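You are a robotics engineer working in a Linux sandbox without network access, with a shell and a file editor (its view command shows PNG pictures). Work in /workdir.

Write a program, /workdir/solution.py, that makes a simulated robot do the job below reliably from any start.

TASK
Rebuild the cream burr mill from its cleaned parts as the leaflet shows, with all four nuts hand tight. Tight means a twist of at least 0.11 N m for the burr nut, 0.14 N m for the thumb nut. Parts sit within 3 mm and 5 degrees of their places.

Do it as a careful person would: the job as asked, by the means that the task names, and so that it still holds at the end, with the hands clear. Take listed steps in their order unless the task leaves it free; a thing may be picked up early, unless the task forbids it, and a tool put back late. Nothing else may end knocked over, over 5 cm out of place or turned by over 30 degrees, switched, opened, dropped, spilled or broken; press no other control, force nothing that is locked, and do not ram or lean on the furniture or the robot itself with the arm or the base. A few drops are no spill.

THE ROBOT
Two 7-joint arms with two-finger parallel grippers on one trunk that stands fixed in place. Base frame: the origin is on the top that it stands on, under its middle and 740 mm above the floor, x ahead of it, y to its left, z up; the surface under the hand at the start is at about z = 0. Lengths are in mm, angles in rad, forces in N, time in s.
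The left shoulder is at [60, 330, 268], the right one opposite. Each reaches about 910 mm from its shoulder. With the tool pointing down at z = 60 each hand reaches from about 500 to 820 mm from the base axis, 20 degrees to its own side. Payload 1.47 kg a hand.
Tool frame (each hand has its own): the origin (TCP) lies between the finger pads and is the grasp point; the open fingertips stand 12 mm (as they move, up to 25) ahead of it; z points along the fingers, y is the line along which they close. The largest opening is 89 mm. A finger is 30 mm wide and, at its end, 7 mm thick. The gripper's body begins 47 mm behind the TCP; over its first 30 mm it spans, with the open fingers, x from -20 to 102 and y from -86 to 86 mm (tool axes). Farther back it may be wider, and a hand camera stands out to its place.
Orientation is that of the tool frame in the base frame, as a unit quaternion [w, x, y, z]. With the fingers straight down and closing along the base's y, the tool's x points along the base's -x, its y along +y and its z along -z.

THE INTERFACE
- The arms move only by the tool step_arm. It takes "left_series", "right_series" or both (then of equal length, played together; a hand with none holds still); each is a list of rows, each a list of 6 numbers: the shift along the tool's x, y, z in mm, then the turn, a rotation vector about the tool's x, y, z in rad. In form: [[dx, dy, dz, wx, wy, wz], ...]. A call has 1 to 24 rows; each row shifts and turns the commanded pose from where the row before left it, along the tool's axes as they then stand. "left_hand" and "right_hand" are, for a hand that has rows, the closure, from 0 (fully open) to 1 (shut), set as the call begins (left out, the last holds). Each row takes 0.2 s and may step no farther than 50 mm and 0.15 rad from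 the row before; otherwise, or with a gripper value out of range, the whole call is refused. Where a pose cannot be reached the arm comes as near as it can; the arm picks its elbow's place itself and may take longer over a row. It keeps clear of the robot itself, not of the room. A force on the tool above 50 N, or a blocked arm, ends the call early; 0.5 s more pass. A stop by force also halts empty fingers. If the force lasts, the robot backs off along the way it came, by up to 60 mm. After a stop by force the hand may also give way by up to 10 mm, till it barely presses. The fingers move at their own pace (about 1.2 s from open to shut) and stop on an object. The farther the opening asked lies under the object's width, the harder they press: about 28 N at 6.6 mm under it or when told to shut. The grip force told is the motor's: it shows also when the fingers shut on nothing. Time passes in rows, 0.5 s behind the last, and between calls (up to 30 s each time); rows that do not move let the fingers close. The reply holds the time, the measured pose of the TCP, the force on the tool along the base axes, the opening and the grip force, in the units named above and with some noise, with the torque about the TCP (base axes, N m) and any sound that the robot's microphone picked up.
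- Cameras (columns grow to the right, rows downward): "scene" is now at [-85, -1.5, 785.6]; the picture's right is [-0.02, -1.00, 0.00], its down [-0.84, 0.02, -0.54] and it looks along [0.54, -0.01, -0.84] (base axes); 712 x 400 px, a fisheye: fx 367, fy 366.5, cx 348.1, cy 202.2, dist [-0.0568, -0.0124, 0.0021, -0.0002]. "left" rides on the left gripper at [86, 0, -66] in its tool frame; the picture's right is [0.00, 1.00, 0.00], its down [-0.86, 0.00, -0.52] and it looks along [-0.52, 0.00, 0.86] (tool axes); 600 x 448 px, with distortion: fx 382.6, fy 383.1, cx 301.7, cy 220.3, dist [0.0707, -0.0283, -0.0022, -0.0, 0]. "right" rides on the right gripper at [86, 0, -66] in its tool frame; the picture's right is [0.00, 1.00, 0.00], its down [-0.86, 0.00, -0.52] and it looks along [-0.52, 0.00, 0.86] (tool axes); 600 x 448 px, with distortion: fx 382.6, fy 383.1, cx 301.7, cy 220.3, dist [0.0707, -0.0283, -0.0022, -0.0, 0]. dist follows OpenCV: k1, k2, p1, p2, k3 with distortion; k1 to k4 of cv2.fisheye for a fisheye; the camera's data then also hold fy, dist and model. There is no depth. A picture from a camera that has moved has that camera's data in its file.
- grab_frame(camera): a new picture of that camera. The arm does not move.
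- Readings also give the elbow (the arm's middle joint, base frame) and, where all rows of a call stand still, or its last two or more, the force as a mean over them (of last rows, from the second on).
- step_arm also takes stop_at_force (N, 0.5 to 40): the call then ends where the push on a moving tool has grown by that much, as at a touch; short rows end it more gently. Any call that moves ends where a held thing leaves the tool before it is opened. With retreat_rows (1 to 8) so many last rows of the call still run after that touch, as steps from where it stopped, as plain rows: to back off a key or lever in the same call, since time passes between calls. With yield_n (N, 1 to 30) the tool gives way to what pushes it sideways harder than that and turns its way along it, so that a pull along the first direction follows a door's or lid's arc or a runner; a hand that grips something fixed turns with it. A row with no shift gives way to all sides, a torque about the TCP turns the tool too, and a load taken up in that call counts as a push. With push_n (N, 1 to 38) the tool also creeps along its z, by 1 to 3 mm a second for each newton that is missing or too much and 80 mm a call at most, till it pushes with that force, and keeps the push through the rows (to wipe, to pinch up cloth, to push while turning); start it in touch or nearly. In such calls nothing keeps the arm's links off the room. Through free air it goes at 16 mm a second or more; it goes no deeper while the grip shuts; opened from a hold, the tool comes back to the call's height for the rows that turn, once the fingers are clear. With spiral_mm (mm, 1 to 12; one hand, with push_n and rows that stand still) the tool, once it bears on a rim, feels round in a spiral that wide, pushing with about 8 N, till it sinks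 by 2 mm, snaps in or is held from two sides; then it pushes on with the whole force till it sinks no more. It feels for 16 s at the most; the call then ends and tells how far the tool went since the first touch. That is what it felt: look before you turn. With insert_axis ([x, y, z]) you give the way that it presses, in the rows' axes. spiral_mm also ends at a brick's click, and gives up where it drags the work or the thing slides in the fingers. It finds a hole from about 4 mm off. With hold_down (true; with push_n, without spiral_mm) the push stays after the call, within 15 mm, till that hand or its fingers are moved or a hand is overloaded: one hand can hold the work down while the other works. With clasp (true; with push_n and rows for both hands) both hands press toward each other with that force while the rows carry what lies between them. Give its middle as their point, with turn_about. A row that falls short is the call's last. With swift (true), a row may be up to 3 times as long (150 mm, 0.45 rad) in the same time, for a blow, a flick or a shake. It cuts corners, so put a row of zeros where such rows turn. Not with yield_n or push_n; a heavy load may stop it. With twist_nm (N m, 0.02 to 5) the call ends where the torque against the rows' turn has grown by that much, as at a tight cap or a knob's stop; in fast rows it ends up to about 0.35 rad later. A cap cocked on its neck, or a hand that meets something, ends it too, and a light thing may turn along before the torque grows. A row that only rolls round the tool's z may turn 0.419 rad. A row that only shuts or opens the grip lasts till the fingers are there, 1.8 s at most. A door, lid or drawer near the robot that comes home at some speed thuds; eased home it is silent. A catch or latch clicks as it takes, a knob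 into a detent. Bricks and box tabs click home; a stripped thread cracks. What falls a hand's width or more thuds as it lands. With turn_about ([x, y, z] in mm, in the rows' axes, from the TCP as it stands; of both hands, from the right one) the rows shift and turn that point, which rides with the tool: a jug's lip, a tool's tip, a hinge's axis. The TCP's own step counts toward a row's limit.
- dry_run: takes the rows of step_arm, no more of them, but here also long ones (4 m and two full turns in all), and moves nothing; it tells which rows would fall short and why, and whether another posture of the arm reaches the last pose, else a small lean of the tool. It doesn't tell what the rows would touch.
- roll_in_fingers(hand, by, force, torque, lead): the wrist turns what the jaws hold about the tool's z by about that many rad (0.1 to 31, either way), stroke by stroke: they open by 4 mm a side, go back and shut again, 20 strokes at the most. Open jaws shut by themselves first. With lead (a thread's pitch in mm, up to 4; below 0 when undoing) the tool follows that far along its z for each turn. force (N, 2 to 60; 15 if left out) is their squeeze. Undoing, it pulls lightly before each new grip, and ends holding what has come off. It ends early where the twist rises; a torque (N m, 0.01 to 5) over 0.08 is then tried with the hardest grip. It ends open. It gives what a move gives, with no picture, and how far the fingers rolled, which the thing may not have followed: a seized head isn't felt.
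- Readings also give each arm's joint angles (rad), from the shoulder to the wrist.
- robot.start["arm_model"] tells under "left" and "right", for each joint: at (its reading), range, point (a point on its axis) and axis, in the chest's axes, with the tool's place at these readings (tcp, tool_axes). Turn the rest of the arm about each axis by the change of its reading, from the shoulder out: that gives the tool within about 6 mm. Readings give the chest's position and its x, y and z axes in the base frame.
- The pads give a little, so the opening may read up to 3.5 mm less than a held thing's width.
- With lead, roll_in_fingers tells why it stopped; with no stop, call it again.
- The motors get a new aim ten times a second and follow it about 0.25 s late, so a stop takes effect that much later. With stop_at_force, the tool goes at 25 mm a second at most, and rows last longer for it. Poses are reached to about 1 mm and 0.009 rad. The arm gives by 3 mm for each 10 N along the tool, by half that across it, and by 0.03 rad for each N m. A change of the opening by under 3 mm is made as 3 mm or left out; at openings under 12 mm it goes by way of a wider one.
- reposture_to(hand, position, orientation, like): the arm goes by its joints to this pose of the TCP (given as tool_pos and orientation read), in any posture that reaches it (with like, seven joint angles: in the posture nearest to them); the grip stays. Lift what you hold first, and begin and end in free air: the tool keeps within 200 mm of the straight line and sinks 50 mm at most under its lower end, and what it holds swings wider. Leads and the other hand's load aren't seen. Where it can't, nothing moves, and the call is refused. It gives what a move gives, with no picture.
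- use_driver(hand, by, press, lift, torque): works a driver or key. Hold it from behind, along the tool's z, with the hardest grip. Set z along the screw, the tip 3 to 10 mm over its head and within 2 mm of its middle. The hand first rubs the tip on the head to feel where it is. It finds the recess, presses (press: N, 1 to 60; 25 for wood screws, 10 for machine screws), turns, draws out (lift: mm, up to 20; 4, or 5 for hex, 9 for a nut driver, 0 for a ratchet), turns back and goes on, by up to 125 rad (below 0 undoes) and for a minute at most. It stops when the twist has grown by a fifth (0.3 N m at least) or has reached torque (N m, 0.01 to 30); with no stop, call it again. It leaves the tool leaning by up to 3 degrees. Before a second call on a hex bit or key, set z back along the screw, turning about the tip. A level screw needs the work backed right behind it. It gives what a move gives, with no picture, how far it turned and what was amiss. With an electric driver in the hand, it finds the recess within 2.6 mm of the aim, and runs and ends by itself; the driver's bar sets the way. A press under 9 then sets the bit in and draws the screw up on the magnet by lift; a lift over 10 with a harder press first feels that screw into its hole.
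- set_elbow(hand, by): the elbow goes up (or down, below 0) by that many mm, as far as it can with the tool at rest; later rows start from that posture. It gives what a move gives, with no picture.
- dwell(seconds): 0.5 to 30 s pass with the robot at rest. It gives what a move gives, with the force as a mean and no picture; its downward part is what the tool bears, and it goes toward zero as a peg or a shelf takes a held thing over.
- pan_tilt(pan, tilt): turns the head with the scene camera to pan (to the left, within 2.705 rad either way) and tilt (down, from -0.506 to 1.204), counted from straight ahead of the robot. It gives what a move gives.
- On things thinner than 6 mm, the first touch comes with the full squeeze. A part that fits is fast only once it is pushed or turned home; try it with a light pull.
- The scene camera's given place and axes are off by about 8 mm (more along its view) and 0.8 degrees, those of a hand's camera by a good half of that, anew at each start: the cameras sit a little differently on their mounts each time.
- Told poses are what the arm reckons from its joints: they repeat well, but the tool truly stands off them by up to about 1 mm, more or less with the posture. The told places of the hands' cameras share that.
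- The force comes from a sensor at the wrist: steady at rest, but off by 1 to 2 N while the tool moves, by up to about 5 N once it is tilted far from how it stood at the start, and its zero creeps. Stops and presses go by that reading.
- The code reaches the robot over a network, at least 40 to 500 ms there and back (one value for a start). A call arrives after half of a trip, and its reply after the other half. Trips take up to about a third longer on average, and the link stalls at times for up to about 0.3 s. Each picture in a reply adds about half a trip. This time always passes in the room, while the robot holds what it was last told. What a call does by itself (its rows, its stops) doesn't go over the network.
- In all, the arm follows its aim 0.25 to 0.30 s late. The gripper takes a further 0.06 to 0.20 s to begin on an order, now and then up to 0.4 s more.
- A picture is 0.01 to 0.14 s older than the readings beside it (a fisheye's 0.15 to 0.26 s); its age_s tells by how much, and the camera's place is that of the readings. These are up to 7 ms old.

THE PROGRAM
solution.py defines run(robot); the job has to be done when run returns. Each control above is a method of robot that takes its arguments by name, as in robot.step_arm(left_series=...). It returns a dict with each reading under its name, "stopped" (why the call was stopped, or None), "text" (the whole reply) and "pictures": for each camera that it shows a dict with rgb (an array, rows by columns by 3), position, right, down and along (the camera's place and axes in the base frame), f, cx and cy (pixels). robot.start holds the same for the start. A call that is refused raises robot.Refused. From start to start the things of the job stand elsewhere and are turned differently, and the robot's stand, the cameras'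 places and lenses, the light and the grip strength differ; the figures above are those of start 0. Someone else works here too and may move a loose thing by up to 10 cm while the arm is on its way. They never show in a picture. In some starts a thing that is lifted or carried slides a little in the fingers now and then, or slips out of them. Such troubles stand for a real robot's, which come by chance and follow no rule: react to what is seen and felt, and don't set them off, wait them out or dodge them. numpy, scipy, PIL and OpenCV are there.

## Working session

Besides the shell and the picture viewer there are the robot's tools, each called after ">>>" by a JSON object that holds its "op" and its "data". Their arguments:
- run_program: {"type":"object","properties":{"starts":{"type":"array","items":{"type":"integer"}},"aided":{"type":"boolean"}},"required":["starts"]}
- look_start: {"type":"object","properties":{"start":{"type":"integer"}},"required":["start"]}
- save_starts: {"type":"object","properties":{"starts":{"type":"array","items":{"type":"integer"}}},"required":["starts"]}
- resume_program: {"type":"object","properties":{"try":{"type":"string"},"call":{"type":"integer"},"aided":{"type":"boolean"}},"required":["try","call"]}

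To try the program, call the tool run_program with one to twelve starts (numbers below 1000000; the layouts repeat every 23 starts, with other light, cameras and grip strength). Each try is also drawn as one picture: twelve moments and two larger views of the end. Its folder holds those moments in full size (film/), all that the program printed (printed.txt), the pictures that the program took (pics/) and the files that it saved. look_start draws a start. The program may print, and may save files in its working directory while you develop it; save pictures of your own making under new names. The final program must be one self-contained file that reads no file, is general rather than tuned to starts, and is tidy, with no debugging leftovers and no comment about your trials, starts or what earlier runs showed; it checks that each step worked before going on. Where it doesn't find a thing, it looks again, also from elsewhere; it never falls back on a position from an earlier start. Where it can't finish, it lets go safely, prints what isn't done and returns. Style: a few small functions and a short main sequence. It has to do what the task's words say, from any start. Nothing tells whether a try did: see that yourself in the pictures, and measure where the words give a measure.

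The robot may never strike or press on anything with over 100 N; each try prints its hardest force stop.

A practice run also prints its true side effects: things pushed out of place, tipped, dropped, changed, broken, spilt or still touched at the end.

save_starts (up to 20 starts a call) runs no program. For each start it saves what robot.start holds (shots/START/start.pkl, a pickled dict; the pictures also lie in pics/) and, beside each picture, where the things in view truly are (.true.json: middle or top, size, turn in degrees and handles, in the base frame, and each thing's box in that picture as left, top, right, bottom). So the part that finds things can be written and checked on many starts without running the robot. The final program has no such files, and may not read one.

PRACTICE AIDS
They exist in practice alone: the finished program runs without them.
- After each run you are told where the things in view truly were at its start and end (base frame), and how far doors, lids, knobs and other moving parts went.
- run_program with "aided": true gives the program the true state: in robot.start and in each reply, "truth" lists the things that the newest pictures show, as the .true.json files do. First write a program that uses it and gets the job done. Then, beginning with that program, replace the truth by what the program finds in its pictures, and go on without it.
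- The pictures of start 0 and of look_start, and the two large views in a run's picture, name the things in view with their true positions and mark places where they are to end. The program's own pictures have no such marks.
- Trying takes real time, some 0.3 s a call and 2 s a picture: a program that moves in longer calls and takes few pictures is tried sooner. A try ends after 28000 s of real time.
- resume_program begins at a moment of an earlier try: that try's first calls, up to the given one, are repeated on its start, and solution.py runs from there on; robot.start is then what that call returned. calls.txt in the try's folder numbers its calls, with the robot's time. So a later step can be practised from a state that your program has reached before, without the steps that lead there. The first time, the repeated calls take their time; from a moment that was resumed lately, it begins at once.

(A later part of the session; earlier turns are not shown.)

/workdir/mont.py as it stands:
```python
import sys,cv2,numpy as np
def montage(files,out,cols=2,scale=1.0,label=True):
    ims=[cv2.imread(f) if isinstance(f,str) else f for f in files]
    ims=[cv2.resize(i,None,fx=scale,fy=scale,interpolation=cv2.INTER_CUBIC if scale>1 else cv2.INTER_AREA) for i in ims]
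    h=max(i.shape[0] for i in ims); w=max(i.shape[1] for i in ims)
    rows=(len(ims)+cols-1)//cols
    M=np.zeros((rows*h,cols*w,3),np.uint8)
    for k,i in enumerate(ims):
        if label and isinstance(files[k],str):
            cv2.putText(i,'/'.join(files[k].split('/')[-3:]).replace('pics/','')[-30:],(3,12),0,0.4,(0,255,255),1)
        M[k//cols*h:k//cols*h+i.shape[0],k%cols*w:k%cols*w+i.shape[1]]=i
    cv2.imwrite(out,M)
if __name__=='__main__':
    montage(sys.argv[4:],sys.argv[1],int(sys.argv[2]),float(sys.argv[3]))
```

```bash
cd /workdir && ls && wc -l src/* && cat build.sh lib.py
```

```text
__pycache__
all.py
arm0.py
ba2.pkl
build.sh
db.pkl
db.py
e1.py
e2.py
e3.py
e4.py
e5.py
e6.py
explib.py
geo.py
kin0.py
lay.py
lib.py
m1.py
m2.py
m3.py
mk.sh
mont.py
pano.py
pics
runs
shots
solution.py
src
start0
t1.py
t2.py
t3.py
t4.py
t5.py
t6.py
v
x1.py
x2.py
   54 src/a_head.py
  119 src/b_arm.py
   99 src/d_pic.py
  122 src/e_room.py
  131 src/f_bot.py
   54 src/h_survey.py
  579 total
#!/bin/bash
cat src/[a-z]_*.py $@ > solution.py
python3 -m py_compile solution.py
import glob,pickle,warnings,time,sys,json
exec(compile(''.join(open(f).read() for f in sorted(glob.glob('src/[a-z]_*.py'))),'all.py','exec'))
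open('all.py','w').write(''.join(open(f).read() for f in sorted(glob.glob('src/[a-z]_*.py'))))
from mont import montage
np.set_printoptions(precision=1,suppress=True,linewidth=200)
```

```bash
cd /workdir && cat src/a_head.py src/b_arm.py src/d_pic.py
```

```text
"""Rebuilds the burr mill from its parts, in the leaflet's order.

Lengths are in mm, angles in rad, forces in N.  The mill's own frame has its
origin on the table under the shaft, and its front (cup and chute) toward -y.
"""
from dataclasses import dataclass, field

import cv2
import numpy as np
from scipy.optimize import least_squares
from scipy.spatial.distance import cdist
from scipy.spatial.transform import Rotation

PI = np.pi
UP = np.array([0.0, 0.0, 1.0])
HANDS = ("left", "right")


class Trouble(Exception):
    """A step did not work; the caller may try it another way."""


class Refusal(Trouble):
    """The robot did not take a call."""


def wrap(angle):
    return (angle + PI) % (2 * PI) - PI


def unit(v):
    return v / (np.linalg.norm(v, axis=-1, keepdims=True) + 1e-12)


def turn(axis, angle):
    """Rotation matrices about the x (0), y (1) or z (2) axis."""
    i, j = (axis + 1) % 3, (axis + 2) % 3
    m = np.zeros(np.shape(angle) + (3, 3))
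    m[..., axis, axis] = 1
    m[..., i, i] = m[..., j, j] = np.cos(angle)
    m[..., j, i] = np.sin(angle)
    m[..., i, j] = -np.sin(angle)
    return m


def apply(m, v):
    return (m @ np.asarray(v, float)[..., None])[..., 0]


def downward(yaw, pitch=0.0):
    """Tool axes with the fingers down and the camera on the side opposite to yaw."""
    return turn(2, yaw) @ turn(1, -pitch) @ np.diag([-1.0, 1.0, -1.0])


# ---------------------------------------------------------------- the arms' geometry
# Given for the right arm with all joints at zero, from its shoulder; the left one is its mirror image.

SHOULDER = {"left": np.array([60.0, 330.0, 268.0]), "right": np.array([60.0, -330.0, 268.0])}
MIRROR = {"left": np.array([1.0, -1.0, 1.0]), "right": np.ones(3)}
ELBOW, WRIST, TCP = np.array([[52.5, 0, 293], [-25, 0, 635.5], [-101, 0, 882.3]])
JOINT_AT = [np.zeros(3)] * 3 + [ELBOW, WRIST, WRIST, TCP]
TOOL_AXES = np.diag([-1.0, -1.0, 1.0])
LOWEST = np.array([-3.054, -2.024, -3.054, -0.052, -3.054, -1.658, -3.054])
HIGHEST = np.array([3.054, 2.059, 3.054, 3.159, 3.054, 3.106, 3.054])
LINK_CAPSULES = [  # link, one end, other end, radius
    (0, (0, 0, -250), (0, 0, -10), 49), (1, (0, 30, 0), (0, 60, 0), 47),
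    (2, (0, 76, -8), (0, 76, 122), 48), (2, (0, 35, 122), (0, -8, 122), 48), (2, (0, 0, 155), (0, 0, 190), 46),
    (3, (15, 15, 220), (52, 30, 293), 46), (3, (52, -5, 293), (52, -70, 293), 45),
    (4, (30, -75, 320), (-25, -75, 385), 42), (4, (-25, -35, 385), (-25, 0, 385), 44),
    (4, (-25, 0, 420), (-25, 0, 500), 44), (5, (-25, -20, 530), (-25, -55, 570), 34),
    (5, (-25, -55, 605), (-25, -55, 640), 36), (6, (-25, -20, 635), (-25, 5, 635), 39),
    (6, (-63, 0, 642), (-101, 0, 630), 41), (6, (-101, 0, 660), (-101, 0, 720), 42)]
HAND_CAPSULES = [  # in the tool frame: body, motor box, camera and its stalk
    ((3, 18, -130), (3, 18, -66), 36), ((3, -18, -130), (3, -18, -66), 36), ((-42, 0, -104), (-42, 0, -84), 22),
    ((45, 0, -114), (70, 0, -94), 13), ((93, 0, -75), (93, 0, -75), 23)]
POST_CAPSULES = [((0, 0, 10), (0, 0, 25), 53), ((-35, 0, 62), (35, 0, 62), 30), ((5, 0, 110), (-170, 0, 730), 22),
                 ((-150, 0, 790), (-150, 0, 790), 110)] + [((-98, y, 92), (64, y, 92), 14) for y in (-18, 0, 18)]


def beads(a, b, radius):
    """A capsule as a row of balls (x, y, z, radius)."""
    count = int(np.ceil(np.linalg.norm(np.subtract(a, b)) / (0.85 * radius))) + 1
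    return np.c_[np.linspace(a, b, count), np.full(count, radius)]


def fingertip(gap):
    """How far the fingertips stand ahead of the TCP at this opening."""
    return np.sqrt(55.0 ** 2 - (gap / 2 - 9) ** 2) - 31.0


def body(gap, load=None):
    """The arm as balls: their link, their place with all joints at zero, and their radius."""
    tip, hand = fingertip(gap), [beads(*c) for c in HAND_CAPSULES]
    for side in (-1, 1):
        hand += [beads((x, side * (gap / 2 + 5), tip - 9), (x, side * (gap / 2 + 8), -20), 10) for x in (-8, 8)]
        hand.append(beads((0, side * (gap / 2 + 15), -35), (0, side * (gap / 2 + 24), -60), 20))
    hand = np.vstack(hand + ([] if load is None else [load]))
    hand[:, :3] = TCP + hand[:, :3] @ TOOL_AXES
    balls = np.vstack([np.insert(beads(*c[1:]), 0, c[0], 1) for c in LINK_CAPSULES] + [np.insert(hand, 0, 7, 1)])
    return balls[:, 0].astype(int), balls[:, 1:4], balls[:, 4]


def link_frames(q):
    """Rotation and shift of links 0 to 7 for the postures q (n by 7)."""
    rot, shift = [np.tile(np.eye(3), (len(q), 1, 1))], [np.zeros((len(q), 3))]
    for i, point in enumerate(JOINT_AT):
        rot.append(rot[-1] @ turn(2 - i % 2, q[:, i]))
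        shift.append(shift[-1] + apply(rot[-2] - rot[-1], point))
    return np.stack(rot, 1), np.stack(shift, 1)


def place_balls(hand, q, links, points):
    rot, shift = link_frames(q)
    return (apply(rot[:, links], points) + shift[:, links]) * MIRROR[hand] + SHOULDER[hand]


def tool_pose(hand, q):
    rot, shift = (x[0, 7] for x in link_frames(q[None]))
    m = MIRROR[hand]
    return (rot @ TCP + shift) * m + SHOULDER[hand], rot @ TOOL_AXES * np.outer(m, m)


SWINGS = np.r_[0, np.outer([0.06, 0.14, 0.25, 0.4, 0.6, 0.8, 1.0, 1.25, 1.5, 1.8, 2.1, 2.4, 2.7, 2.95], [1, -1]).ravel(), PI]


def postures(hand, position, axes):
    """Joint angles (poses, ways, 7) for tool poses; nan where a way has no solution.

    The spare freedom is the wrist's swing out of the arm's upright plane; with it fixed the rest is closed form.
    """
    m = MIRROR[hand]
    p = ((position - SHOULDER[hand]) * m).reshape(-1, 1, 3)
    r7 = (axes * np.outer(m, m) @ TOOL_AXES).reshape(-1, 1, 3, 3)
    across = apply(np.swapaxes(r7, -1, -2), np.cross(UP, p))
    q7 = wrap(np.arctan2(across[..., 0], across[..., 1]) + SWINGS)
    r6 = r7 @ turn(2, -q7)
    wrist = p + apply(r6, WRIST - TCP)
    fore = WRIST - ELBOW
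    a, b, u = np.linalg.norm(ELBOW), np.linalg.norm(fore), unit(wrist)
    ways = []
    with np.errstate(invalid="ignore", divide="ignore"):
        q4 = np.arccos(ELBOW @ fore / a / b) + np.arccos(((wrist ** 2).sum(-1) - a * a - b * b) / (2 * a * b))
        bend = turn(1, q4)
        w = unit(ELBOW + apply(bend, fore))
        cos_fore, cos_pin = (bend[..., 2] * w).sum(-1), (r6[..., 1] * u).sum(-1)
        n, pin = unit(bend[..., 2] - cos_fore[..., None] * w), unit(r6[..., 1] - cos_pin[..., None] * u)
        swivel = np.arccos(-cos_fore * cos_pin / np.sqrt((1 - cos_fore ** 2) * (1 - cos_pin ** 2)))[..., None]
        for side in (1, -1):
            v = np.cos(swivel) * pin + side * np.sin(swivel) * np.cross(u, pin)
            r3 = np.stack([u, v, np.cross(u, v)], -1) @ np.stack([w, n, np.cross(w, n)], -2)
            rest = np.swapaxes(r3 @ bend, -1, -2) @ r6
            q5 = np.arctan2(-rest[..., 0, 1], rest[..., 1, 1])
            q6 = wrap(np.arctan2(-rest[..., 2, 0], rest[..., 2, 2]) - 0.7) + 0.7
            q3 = np.arctan2(r3[..., 2, 1], -r3[..., 2, 0])
            for q3 in (wrap(2 * q3) / 2, wrap(wrap(2 * q3) / 2 + PI)):
                r2 = r3 @ turn(2, -q3)
                q1, q2 = np.arctan2(-r2[..., 0, 1], r2[..., 1, 1]), np.arctan2(-r2[..., 2, 0], r2[..., 2, 2])
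                ways.append(np.stack([q1, q2, q3, q4, q5, q6, q7], -1))
    return np.concatenate(ways, 1)


def joint_room(q):
    """The least distance of any joint from its stops."""
    return np.nan_to_num(np.minimum(q - LOWEST, HIGHEST - q).min(-1), nan=-1.0)


def wrist_out(q):
    """How far the wrist stands from the base's axis; close over it the robot finds other postures than asked."""
    flat = q.reshape(-1, 7)
    rot, shift = link_frames(np.nan_to_num(flat))
    return np.linalg.norm((rot[:, 4] @ WRIST + shift[:, 4])[:, :2], axis=1).reshape(q.shape[:-1])


# ---------------------------------------------------------------- pictures

class Picture:
    """A camera picture with its lens and place; mount corrects the told place (shift, rotation vector)."""

    def __init__(self, data, mount):
        self.data, self.mount, self.rgb = data, mount, data["rgb"]
        self.soft = cv2.GaussianBlur(self.rgb.astype(np.float32), (0, 0), 0.8)
        u, _, v = np.linalg.svd(np.array([data["right"], data["down"], data["along"]]).T)
        self.told_axes, self.told_place = u @ v, np.array(data["position"], float)

    def camera(self, mount=None):
        mount = self.mount if mount is None else mount
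        return (self.told_place + self.told_axes @ mount[:3],
                self.told_axes @ Rotation.from_rotvec(mount[3:]).as_matrix())

    def project(self, points, mount=None):
        """Pixel positions of base-frame points; far outside the picture for those not ahead of the lens."""
        place, axes = self.camera(mount)
        x, y, z = np.moveaxis((points - place) @ axes, -1, 0)
        k, r = self.data["dist"], np.hypot(x, y) + 1e-9
        angle = np.arctan2(r, z)
        if self.data["model"] == "fisheye":
            scale = angle * np.polyval([k[3], k[2], k[1], k[0], 1], angle ** 2) / r
            x, y, ahead = x * scale, y * scale, angle < 1.2
        else:
            x, y, ahead = x / np.maximum(z, 1), y / np.maximum(z, 1), angle < 0.9
            r2 = x * x + y * y
            scale = np.polyval([k[4], k[1], k[0], 1], r2)
            x, y = (x * scale + 2 * k[2] * x * y + k[3] * (r2 + 2 * x * x),
                    y * scale + 2 * k[3] * x * y + k[2] * (r2 + 2 * y * y))
        uv = np.stack([x * self.data["f"] + self.data["cx"], y * self.data["fy"] + self.data["cy"]], -1)
        return np.where(ahead[..., None], uv, -1000.0)

    def inside(self, uv, border=2):
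        return ((uv > border) & (uv < np.array(self.rgb.shape[1::-1]) - 1 - border)).all(-1)

    def sample(self, uv, image=None):
        """The image at pixel positions given as a 2-D array of them."""
        return cv2.remap(self.soft if image is None else image, uv.astype(np.float32), None, cv2.INTER_LINEAR,
                         borderMode=cv2.BORDER_REPLICATE)


def level_grid(middle, half, step, z=0.0):
    """Points of a square on a level plane; the first index runs along x."""
    ticks = np.arange(-half, half + step / 2, step)
    x, y = np.meshgrid(middle[0] + ticks, middle[1] + ticks, indexing="ij")
    return np.stack([x, y, np.full_like(x, z)], -1)


def opened(mask, size):
    return cv2.morphologyEx(mask.astype(np.uint8), cv2.MORPH_OPEN, np.ones((size, size), np.uint8)) > 0


def patches(mask):
    """The connected patches of a mask, largest first."""
    count, labels, stats, _ = cv2.connectedComponentsWithStats(mask.astype(np.uint8), connectivity=4)
    return [labels == i for i in 1 + np.argsort(-stats[1:, cv2.CC_STAT_AREA])]


def enclosing_box(points):
    """Middle, turn and half sizes of the smallest rectangle round the points, its long side first."""
    middle, size, degrees = cv2.minAreaRect(np.ascontiguousarray(points[:, :2], np.float32))
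    return np.array(middle), np.radians(degrees) + (PI / 2 if size[0] < size[1] else 0), np.sort(size)[::-1] / 2


def tint(rgb):
    """Blueness and greenness: what is left of a colour without its brightness."""
    red, green, blue = np.moveaxis(np.log(rgb + 8.0), -1, 0)
    return np.stack([blue - red, green - (red + blue) / 2], -1)


def table_tint(tints):
    """The tint of the table, the bluest of the large things in view."""
    return np.median(tints[tints[:, 0] >= np.percentile(tints[:, 0], 60)], 0)


def mostly(pictures, masks, grid):
    """The grid points that lie in the mask in most of the pictures that show them."""
    votes = np.zeros(grid.shape[:2])
    for picture, mask in zip(pictures, masks):
        uv = picture.project(grid)
        votes += picture.inside(uv) * (picture.sample(uv, mask.astype(np.float32)) - 0.5)
    return votes > 0


def find_table(pictures):
    """The table's middle, turn and half sizes, and points of the dark floor that shows round it."""
    top, floor = level_grid((200, 0), 1400, 10), level_grid((0, 0), 1600, 20, -740.0)
    tints, lights = [tint(p.soft) for p in pictures], [p.soft.max(-1) for p in pictures]
    ahead = [p.project(level_grid((220, 0), 200, 10)) for p in pictures]
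    colour = table_tint(np.vstack([p.sample(uv, t)[p.inside(uv)] for p, uv, t in zip(pictures, ahead, tints)]))
    blue = [(np.abs(t - colour) < (0.11, 0.045)).all(-1) & (v > 30) & (v < 235) for t, v in zip(tints, lights)]
    pieces = patches(opened(mostly(pictures, blue, top), 4))
    table = top[np.any([p for p in pieces if p.sum() > 0.15 * pieces[0].sum()], 0)]
    dark = mostly(pictures, [v < 0.25 * np.percentile(v, 90) for v in lights], floor)
    return *enclosing_box(table), floor[opened(dark, 15) & patches(dark)[0]]
```

```bash
cd /workdir && cat src/e_room.py src/f_bot.py src/h_survey.py
```

```text
# ---------------------------------------------------------------- the room and the ways through it

def block(middle, yaw, half, top, corner=0.0):
    """Something that stands on the table: a rectangle with round corners, up to a height."""
    return [*middle[:2], yaw, half[0] - corner, half[1] - corner, corner, top]


def block_distance(points, blocks):
    x, y, yaw, half_x, half_y, corner, top = np.array(blocks, float).reshape(-1, 7).T
    dx, dy = points[..., 0, None] - x, points[..., 1, None] - y
    along = np.abs(dx * np.cos(yaw) + dy * np.sin(yaw)) - half_x
    across = np.abs(dy * np.cos(yaw) - dx * np.sin(yaw)) - half_y
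    beside = np.hypot(np.maximum(along, 0), np.maximum(across, 0)) - corner
    return np.hypot(np.maximum(beside, 0), np.maximum(points[..., 2, None] - top, 0)).min(-1, initial=1e3)


class Room:
    """The table, with a wall on each side where no floor shows.  Beside it all below TALL counts as taken."""
    TALL = 300.0

    def __init__(self, pictures):
        middle, self.yaw, self.half, floor = find_table(pictures)
        self.middle = np.r_[middle, 0]
        self.unknown = 270.0  # things up to this height may stand anywhere until they have been found
        bases, floor = self.local(np.array(list(SHOULDER.values()))), self.local(floor)
        self.low, self.high = (
            sign * np.where((sign * floor > self.half + 500).sum(0) > 100, self.half + 400,
                            np.maximum(self.half - 10, (sign * bases).max(0) + 215)) for sign in (-1, 1))

    def local(self, points):
        return ((points - self.middle) @ turn(2, self.yaw))[..., :2]

    def inside_edge(self, points):
        return (self.half - np.abs(self.local(points))).min(-1)

    def inside_walls(self, points):
        return np.minimum(self.local(points) - self.low, self.high - self.local(points)).min(-1)


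@dataclass
class Space:
    """Tells how far an arm in given postures keeps from the room, the things in it and the robot."""
    hand: str
    shape: tuple
    room: Room
    robot_balls: np.ndarray
    blocks: list
    arm_blocks: list = field(default_factory=list)  # these only the arm has to avoid, not the hand

    def clearance(self, q, hand_low=False):
        links, points, radius = self.shape
        balls = place_balls(self.hand, q, links, points)
        out, links, radius = balls[:, links >= 2], links[links >= 2], radius[links >= 2]
        height = out[..., 2]
        robot = cdist(out.reshape(-1, 3), self.robot_balls[:, :3]) - self.robot_balls[:, 3]
        gaps = [self.room.inside_walls(out), robot.min(-1).reshape(height.shape), block_distance(out, self.blocks),
                np.where(links < 7, block_distance(out, self.arm_blocks), 1e3),
                np.where(links > 2, np.maximum(self.room.inside_edge(out) + 90, height - Room.TALL), 1e3),
                np.where((links == 2) | (links == 7) & hand_low, 1e3, height - self.room.unknown)]
        return np.minimum((np.min(gaps, 0) - radius).min(1), self.self_clearance(balls))

    def self_clearance(self, balls):
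        links, _, radius = self.shape
        apart = links[:, None] - links[None]
        i, j = np.nonzero((apart >= 4) | (apart == 3) & (links[:, None] == 7))
        return (np.linalg.norm(balls[:, i] - balls[:, j], axis=-1) - radius[i] - radius[j]).min(1) + 8

    def is_free(self, a, b, margin):
        """Whether the straight way between two postures keeps the margin; near its ends, as much as they do."""
        length = joint_distance(a, b)
        for count in (7, 3 + int(length / 0.04)):
            steps = np.linspace(0, 1, count)
            way = a + steps[:, None] * (b - a)
            clear = np.minimum(self.clearance(way), wrist_out(way) - 50)
            needed = np.minimum(clear[0] + 60 * length * steps, clear[-1] + 60 * length * (1 - steps)) - 3
            if (clear < np.minimum(needed, margin)).any():
                return False
        return True

    def detours(self, start, goal, rng, tilt, margin):
        """Free postures to go by, the nearest first; without tilt the hand points as it does at the ends."""
        via = start + rng.random((600, 1)) * (goal - start)
        via[::3, 0], via[1::3, 0] = start[0], goal[0]
        shift = rng.normal(size=(600, 3)) * rng.uniform(0.1, 1.0, (600, 1)) * (0.4, 1.0, 1.0)
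        via[:, [0, 1, 3]] += shift
        via[:, 5] -= shift[:, 1] + shift[:, 2]
        via += tilt * (0.6 * rng.normal(size=via.shape) + rng.random((600, 1)) * (REST - via) * (0, 1, 1, 1, 1, 1, 0))
        via = via[(joint_room(via) > 0.1) & (wrist_out(via) > 100)]
        via = rng.permutation(via[self.clearance(via) > margin + 5])[:120]
        return via[np.argsort(joint_distance(start, via) + joint_distance(via, goal))]

    def route(self, start, goal, rng, margin=25.0):
        """Postures from start to goal with free straight ways between them."""
        if self.is_free(start, goal, margin):
            return [start, goal]
        trees = [[start]], [[goal]]
        for tilt in (0.0, 0.0, 0.3, 0.6, 1.0, 1.0, 1.0):
            for q in self.detours(start, goal, rng, tilt, margin):
                ways = []
                for tree in trees:
                    tried = tree[:1] + sorted(tree[1:], key=lambda way: joint_distance(way[-1], q))[:2]
                    ways.append(next((way for way in tried if self.is_free(way[-1], q, margin)), None))
                    if ways[-1]:
                        tree.append(ways[-1] + [q])
                if all(ways):
                    return self.shortened(ways[0] + [q] + ways[1][::-1], margin)
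        raise Trouble("no free way for the arm")

    def shortened(self, path, margin):
        if len(path) < 3:
            return path
        far = next(k for k in range(len(path) - 1, 0, -1) if k == 1 or self.is_free(path[0], path[k], margin))
        return path[:1] + self.shortened(path[far:], margin)


REST = np.array([0.0, -0.3, 0.0, 1.1, 0.0, -0.5, 0.0])  # raised over its base, out of the other arm's way


def joint_distance(a, b):
    return np.linalg.norm((a - b) * (1.0, 1.0, 0.8, 0.8, 0.5, 0.5, 0.2), axis=-1)


# ---------------------------------------------------------------- the robot

class Bot:
    """The robot's controls, its newest readings and what is known of the things round it."""

    def __init__(self, robot):
        self.robot, self.now, self.rng = robot, dict(robot.start), np.random.default_rng(0)
        self.mount = {camera: np.zeros(6) for camera in (*HANDS, "scene")}
        self.load = dict.fromkeys(HANDS)
        self.room, self.things, self.mill = None, [], None
        self.fixed = []

    def call(self, control, **arguments):
        try:
            reply = getattr(self.robot, control)(**arguments)
        except self.robot.Refused as refusal:
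            raise Refusal(f"{control} was refused: {refusal}") from None
        if control != "dry_run":
            self.now.update(reply)
        return reply

    def look(self, camera):
        return Picture(self.call("grab_frame", camera=camera)["pictures"][camera], self.mount[camera])

    def pose(self, hand):
        w, x, y, z = self.now[f"{hand}_orientation"]
        return np.array(self.now[f"{hand}_tool_pos"]), Rotation.from_quat([x, y, z, w]).as_matrix()

    def joints(self, hand):
        return np.array(self.now[f"{hand}_joint angles"])

    def gap(self, hand):
        return self.now[f"{hand}_finger_gap"]

    def rows(self, hand, position, axes=None, step=30.0):
        here, now = self.pose(hand)
        spin = np.zeros(3) if axes is None else Rotation.from_matrix(now.T @ axes).as_rotvec()
        count = int(np.ceil(max(np.linalg.norm(position - here) / step, np.linalg.norm(spin) / 0.12, 1)))
        stand = now @ Rotation.from_rotvec(np.outer(np.arange(count), spin / count)).as_matrix()
        return [np.r_[(position - here) @ axes / count, spin / count].tolist() for axes in stand]

    def slide(self, hand, position, axes=None, step=30.0, **options):
        """Moves the tool along a straight line; returns why it stopped early, if it did."""
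        rows = self.rows(hand, position, axes, step)
        for first in range(0, len(rows), 24):
            stopped = self.call("step_arm", **{f"{hand}_series": rows[first:first + 24]}, **options)["stopped"]
            if stopped:
                return stopped
        return None

    def settle(self, hand, position, axes, within=0.25):
        """Brings the tool, in free air, exactly to a pose."""
        for _ in range(4):
            here, now = self.pose(hand)
            if np.linalg.norm(here - position) < within and np.abs(now - axes).max() < 0.004:
                break
            if self.slide(hand, position, axes):
                raise Trouble("the hand met something")

    def grip(self, hand, gap):
        self.call("step_arm", **{f"{hand}_series": [[0.0] * 6], f"{hand}_hand": float(np.clip(1 - gap / 89, 0, 1))})

    def space(self, hand, gap=None, load=None, without=None, parked=False):
        other = other_hand(hand)
        links, points, radius = body(self.gap(other))
        posture = self.rest(other) if parked else self.joints(other)
        robot = [np.c_[place_balls(other, posture[None], links, points)[0], radius]] + [beads(*c) for c in POST_CAPSULES]
        blocks = self.fixed + [b for thing in self.things if thing is not without for b in thing.blocks()]
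        return Space(hand, body(self.gap(hand) if gap is None else gap, self.load[hand] if load is None else load),
                     self.room, np.vstack(robot), blocks, without.blocks() if without else [])

    def rest(self, hand):
        toward = (self.room.middle - SHOULDER[hand]) * MIRROR[hand]
        return np.r_[np.arctan2(toward[1], toward[0]), REST[1:]]

    def travel(self, hand, goal):
        """Takes the arm to a posture; where the robot finds the way too near to itself, by a wider one."""
        space = self.space(hand)
        for wider in (10, 20, 20):
            space.robot_balls[:, 3] += wider
            try:
                return self.follow(hand, space.route(self.joints(hand), goal, self.rng))
            except Refusal:
                continue
        raise Trouble("the robot takes no way there")

    def follow(self, hand, path):
        """Goes along a path in stretches so short that the arm keeps to it."""
        for a, b in zip(path, path[1:]):
            for q in np.linspace(a, b, int(joint_distance(a, b) / 0.7) + 2)[1:]:
                position, axes = tool_pose(hand, q)
                reply = self.call("reposture_to", hand=hand, position=position.tolist(), like=q.tolist(),
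                                  orientation=np.roll(Rotation.from_matrix(axes).as_quat(), 1).tolist())
                if reply["stopped"]:
                    raise Trouble(f"the arm was stopped: {reply['stopped']}")
                if joint_distance(self.joints(hand), q) > 0.9:
                    raise Refusal("the arm took another posture")

    def park(self, hand):
        if joint_distance(self.joints(hand), self.rest(hand)) > 0.4:
            self.travel(hand, self.rest(hand))


def other_hand(hand):
    return HANDS[hand == "left"]


def best_posture(space, positions, axes, near, penalty=0.0, margin=6.0):
    """Picks among ways to go through a few poses (options by poses): its cost, its index and the first posture."""
    options, poses = positions.shape[:2]
    axes = np.broadcast_to(axes, (options, poses, 3, 3))
    q = postures(space.hand, positions, axes).reshape(options, poses, -1, 7).swapaxes(1, 2)
    stops = joint_room(q).min(-1)
    usable = (stops > 0.07) & (np.nan_to_num(np.abs(np.diff(q, axis=2)), nan=9).max((2, 3), initial=0) < 0.9)
    odd = np.abs(q[..., 2]).max(-1) + np.abs(q[..., 4]).max(-1) + 2 * np.maximum(0.4 - q[..., 5], 0).max(-1)
    cost = odd + 0.25 * joint_distance(q[:, :, 0], near) + 2 * np.maximum(0.3 - stops, 0) + np.reshape(penalty, (-1, 1))
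    cost += 3 * np.maximum(0.85 - q[..., 3], 0).max(-1)
    order = np.argsort(np.where(usable, cost, np.inf), axis=None)[:usable.sum()]
    best = (np.inf, None, None)
    for batch in np.split(order, np.arange(100, len(order), 100)):
        option, way = np.unravel_index(batch, cost.shape)
        if not len(batch) or cost[option[0], way[0]] > best[0]:
            break
        clear = space.clearance(q[option, way].reshape(-1, 7), hand_low=True).reshape(-1, poses).min(1)
        total = np.where(clear >= margin, cost[option, way] + 0.06 * np.maximum(margin + 22 - clear, 0), np.inf)
        k = np.argmin(total)
        if total[k] < best[0]:
            best = (total[k], option[k], q[option[k], way[k], 0])
    return best


# ---------------------------------------------------------------- looking over the table

EYE, EYE_TILT = np.array([86.0, 0.0, -66.0]), 0.543  # the hand camera in the tool frame


def look_round(bot):
    pictures = []
    for pan in (-2.4, -1.2, 0.0, 1.2, 2.4):
        bot.call("pan_tilt", pan=pan, tilt=0.98)
        bot.call("dwell", seconds=0.5)
        pictures.append(bot.look("scene"))
    return pictures


def views_from_above(bot, cells, height=430.0):
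    """Few hand-camera postures, looking straight down, that together show these points of the table."""
    options = []
    for hand in HANDS:
        eyes = level_grid(SHOULDER[hand] + bot.rng.uniform(-40, 40, 3), 700, 80, height).reshape(-1, 3)
        eyes = eyes[bot.room.inside_edge(eyes) > 40]
        yaw = np.arctan2(*(eyes - SHOULDER[hand]).T[1::-1]) + PI
        axes = downward(yaw, -EYE_TILT)
        q = postures(hand, eyes - apply(axes, EYE), axes)[:, ::len(SWINGS)]
        q = q[np.arange(len(q)), np.nan_to_num(np.abs(q[..., [2, 4]]).sum(-1), nan=9).argmin(1)]
        good = np.nonzero((joint_room(q) > 0.15) & (wrist_out(q) > 110) & (np.abs(q[:, 0]) < 2.1))[0]
        for k in good[bot.space(hand, parked=True).clearance(q[good]) > 35]:
            x, y, _ = ((cells - eyes[k]) @ turn(2, yaw[k])).T / height
            options.append((hand, q[k], (np.abs(y) < 0.66) & (x < 0.48) & (x > -0.28)))
    views, unseen = [], np.ones(len(cells), bool)
    while options:
        hand, q, shown = max(options, key=lambda o: (o[2] & unseen).sum())
        if (shown & unseen).sum() < 1 + 0.004 * len(cells):
            break
        views.append((hand, q))
        unseen &= ~shown
    return sorted(views, key=lambda v: (v[0], v[1][0]))


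def photograph(bot, cells):
    pictures = []
    for hand, q in views_from_above(bot, cells):
        bot.park(other_hand(hand))
        bot.travel(hand, q)
        pictures.append(bot.look(hand))
    return pictures


def table_cells(room, step=30):
    """Points of the table within the arms' reach."""
    cells = level_grid(room.middle, 800, step).reshape(-1, 3)
    near = np.min([np.linalg.norm((cells - s)[:, :2], axis=1) for s in SHOULDER.values()], 0)
    return cells[(room.inside_edge(cells) > 10) & (near < 760) & (near > 60) & (cells[:, 0] > -220)]
```

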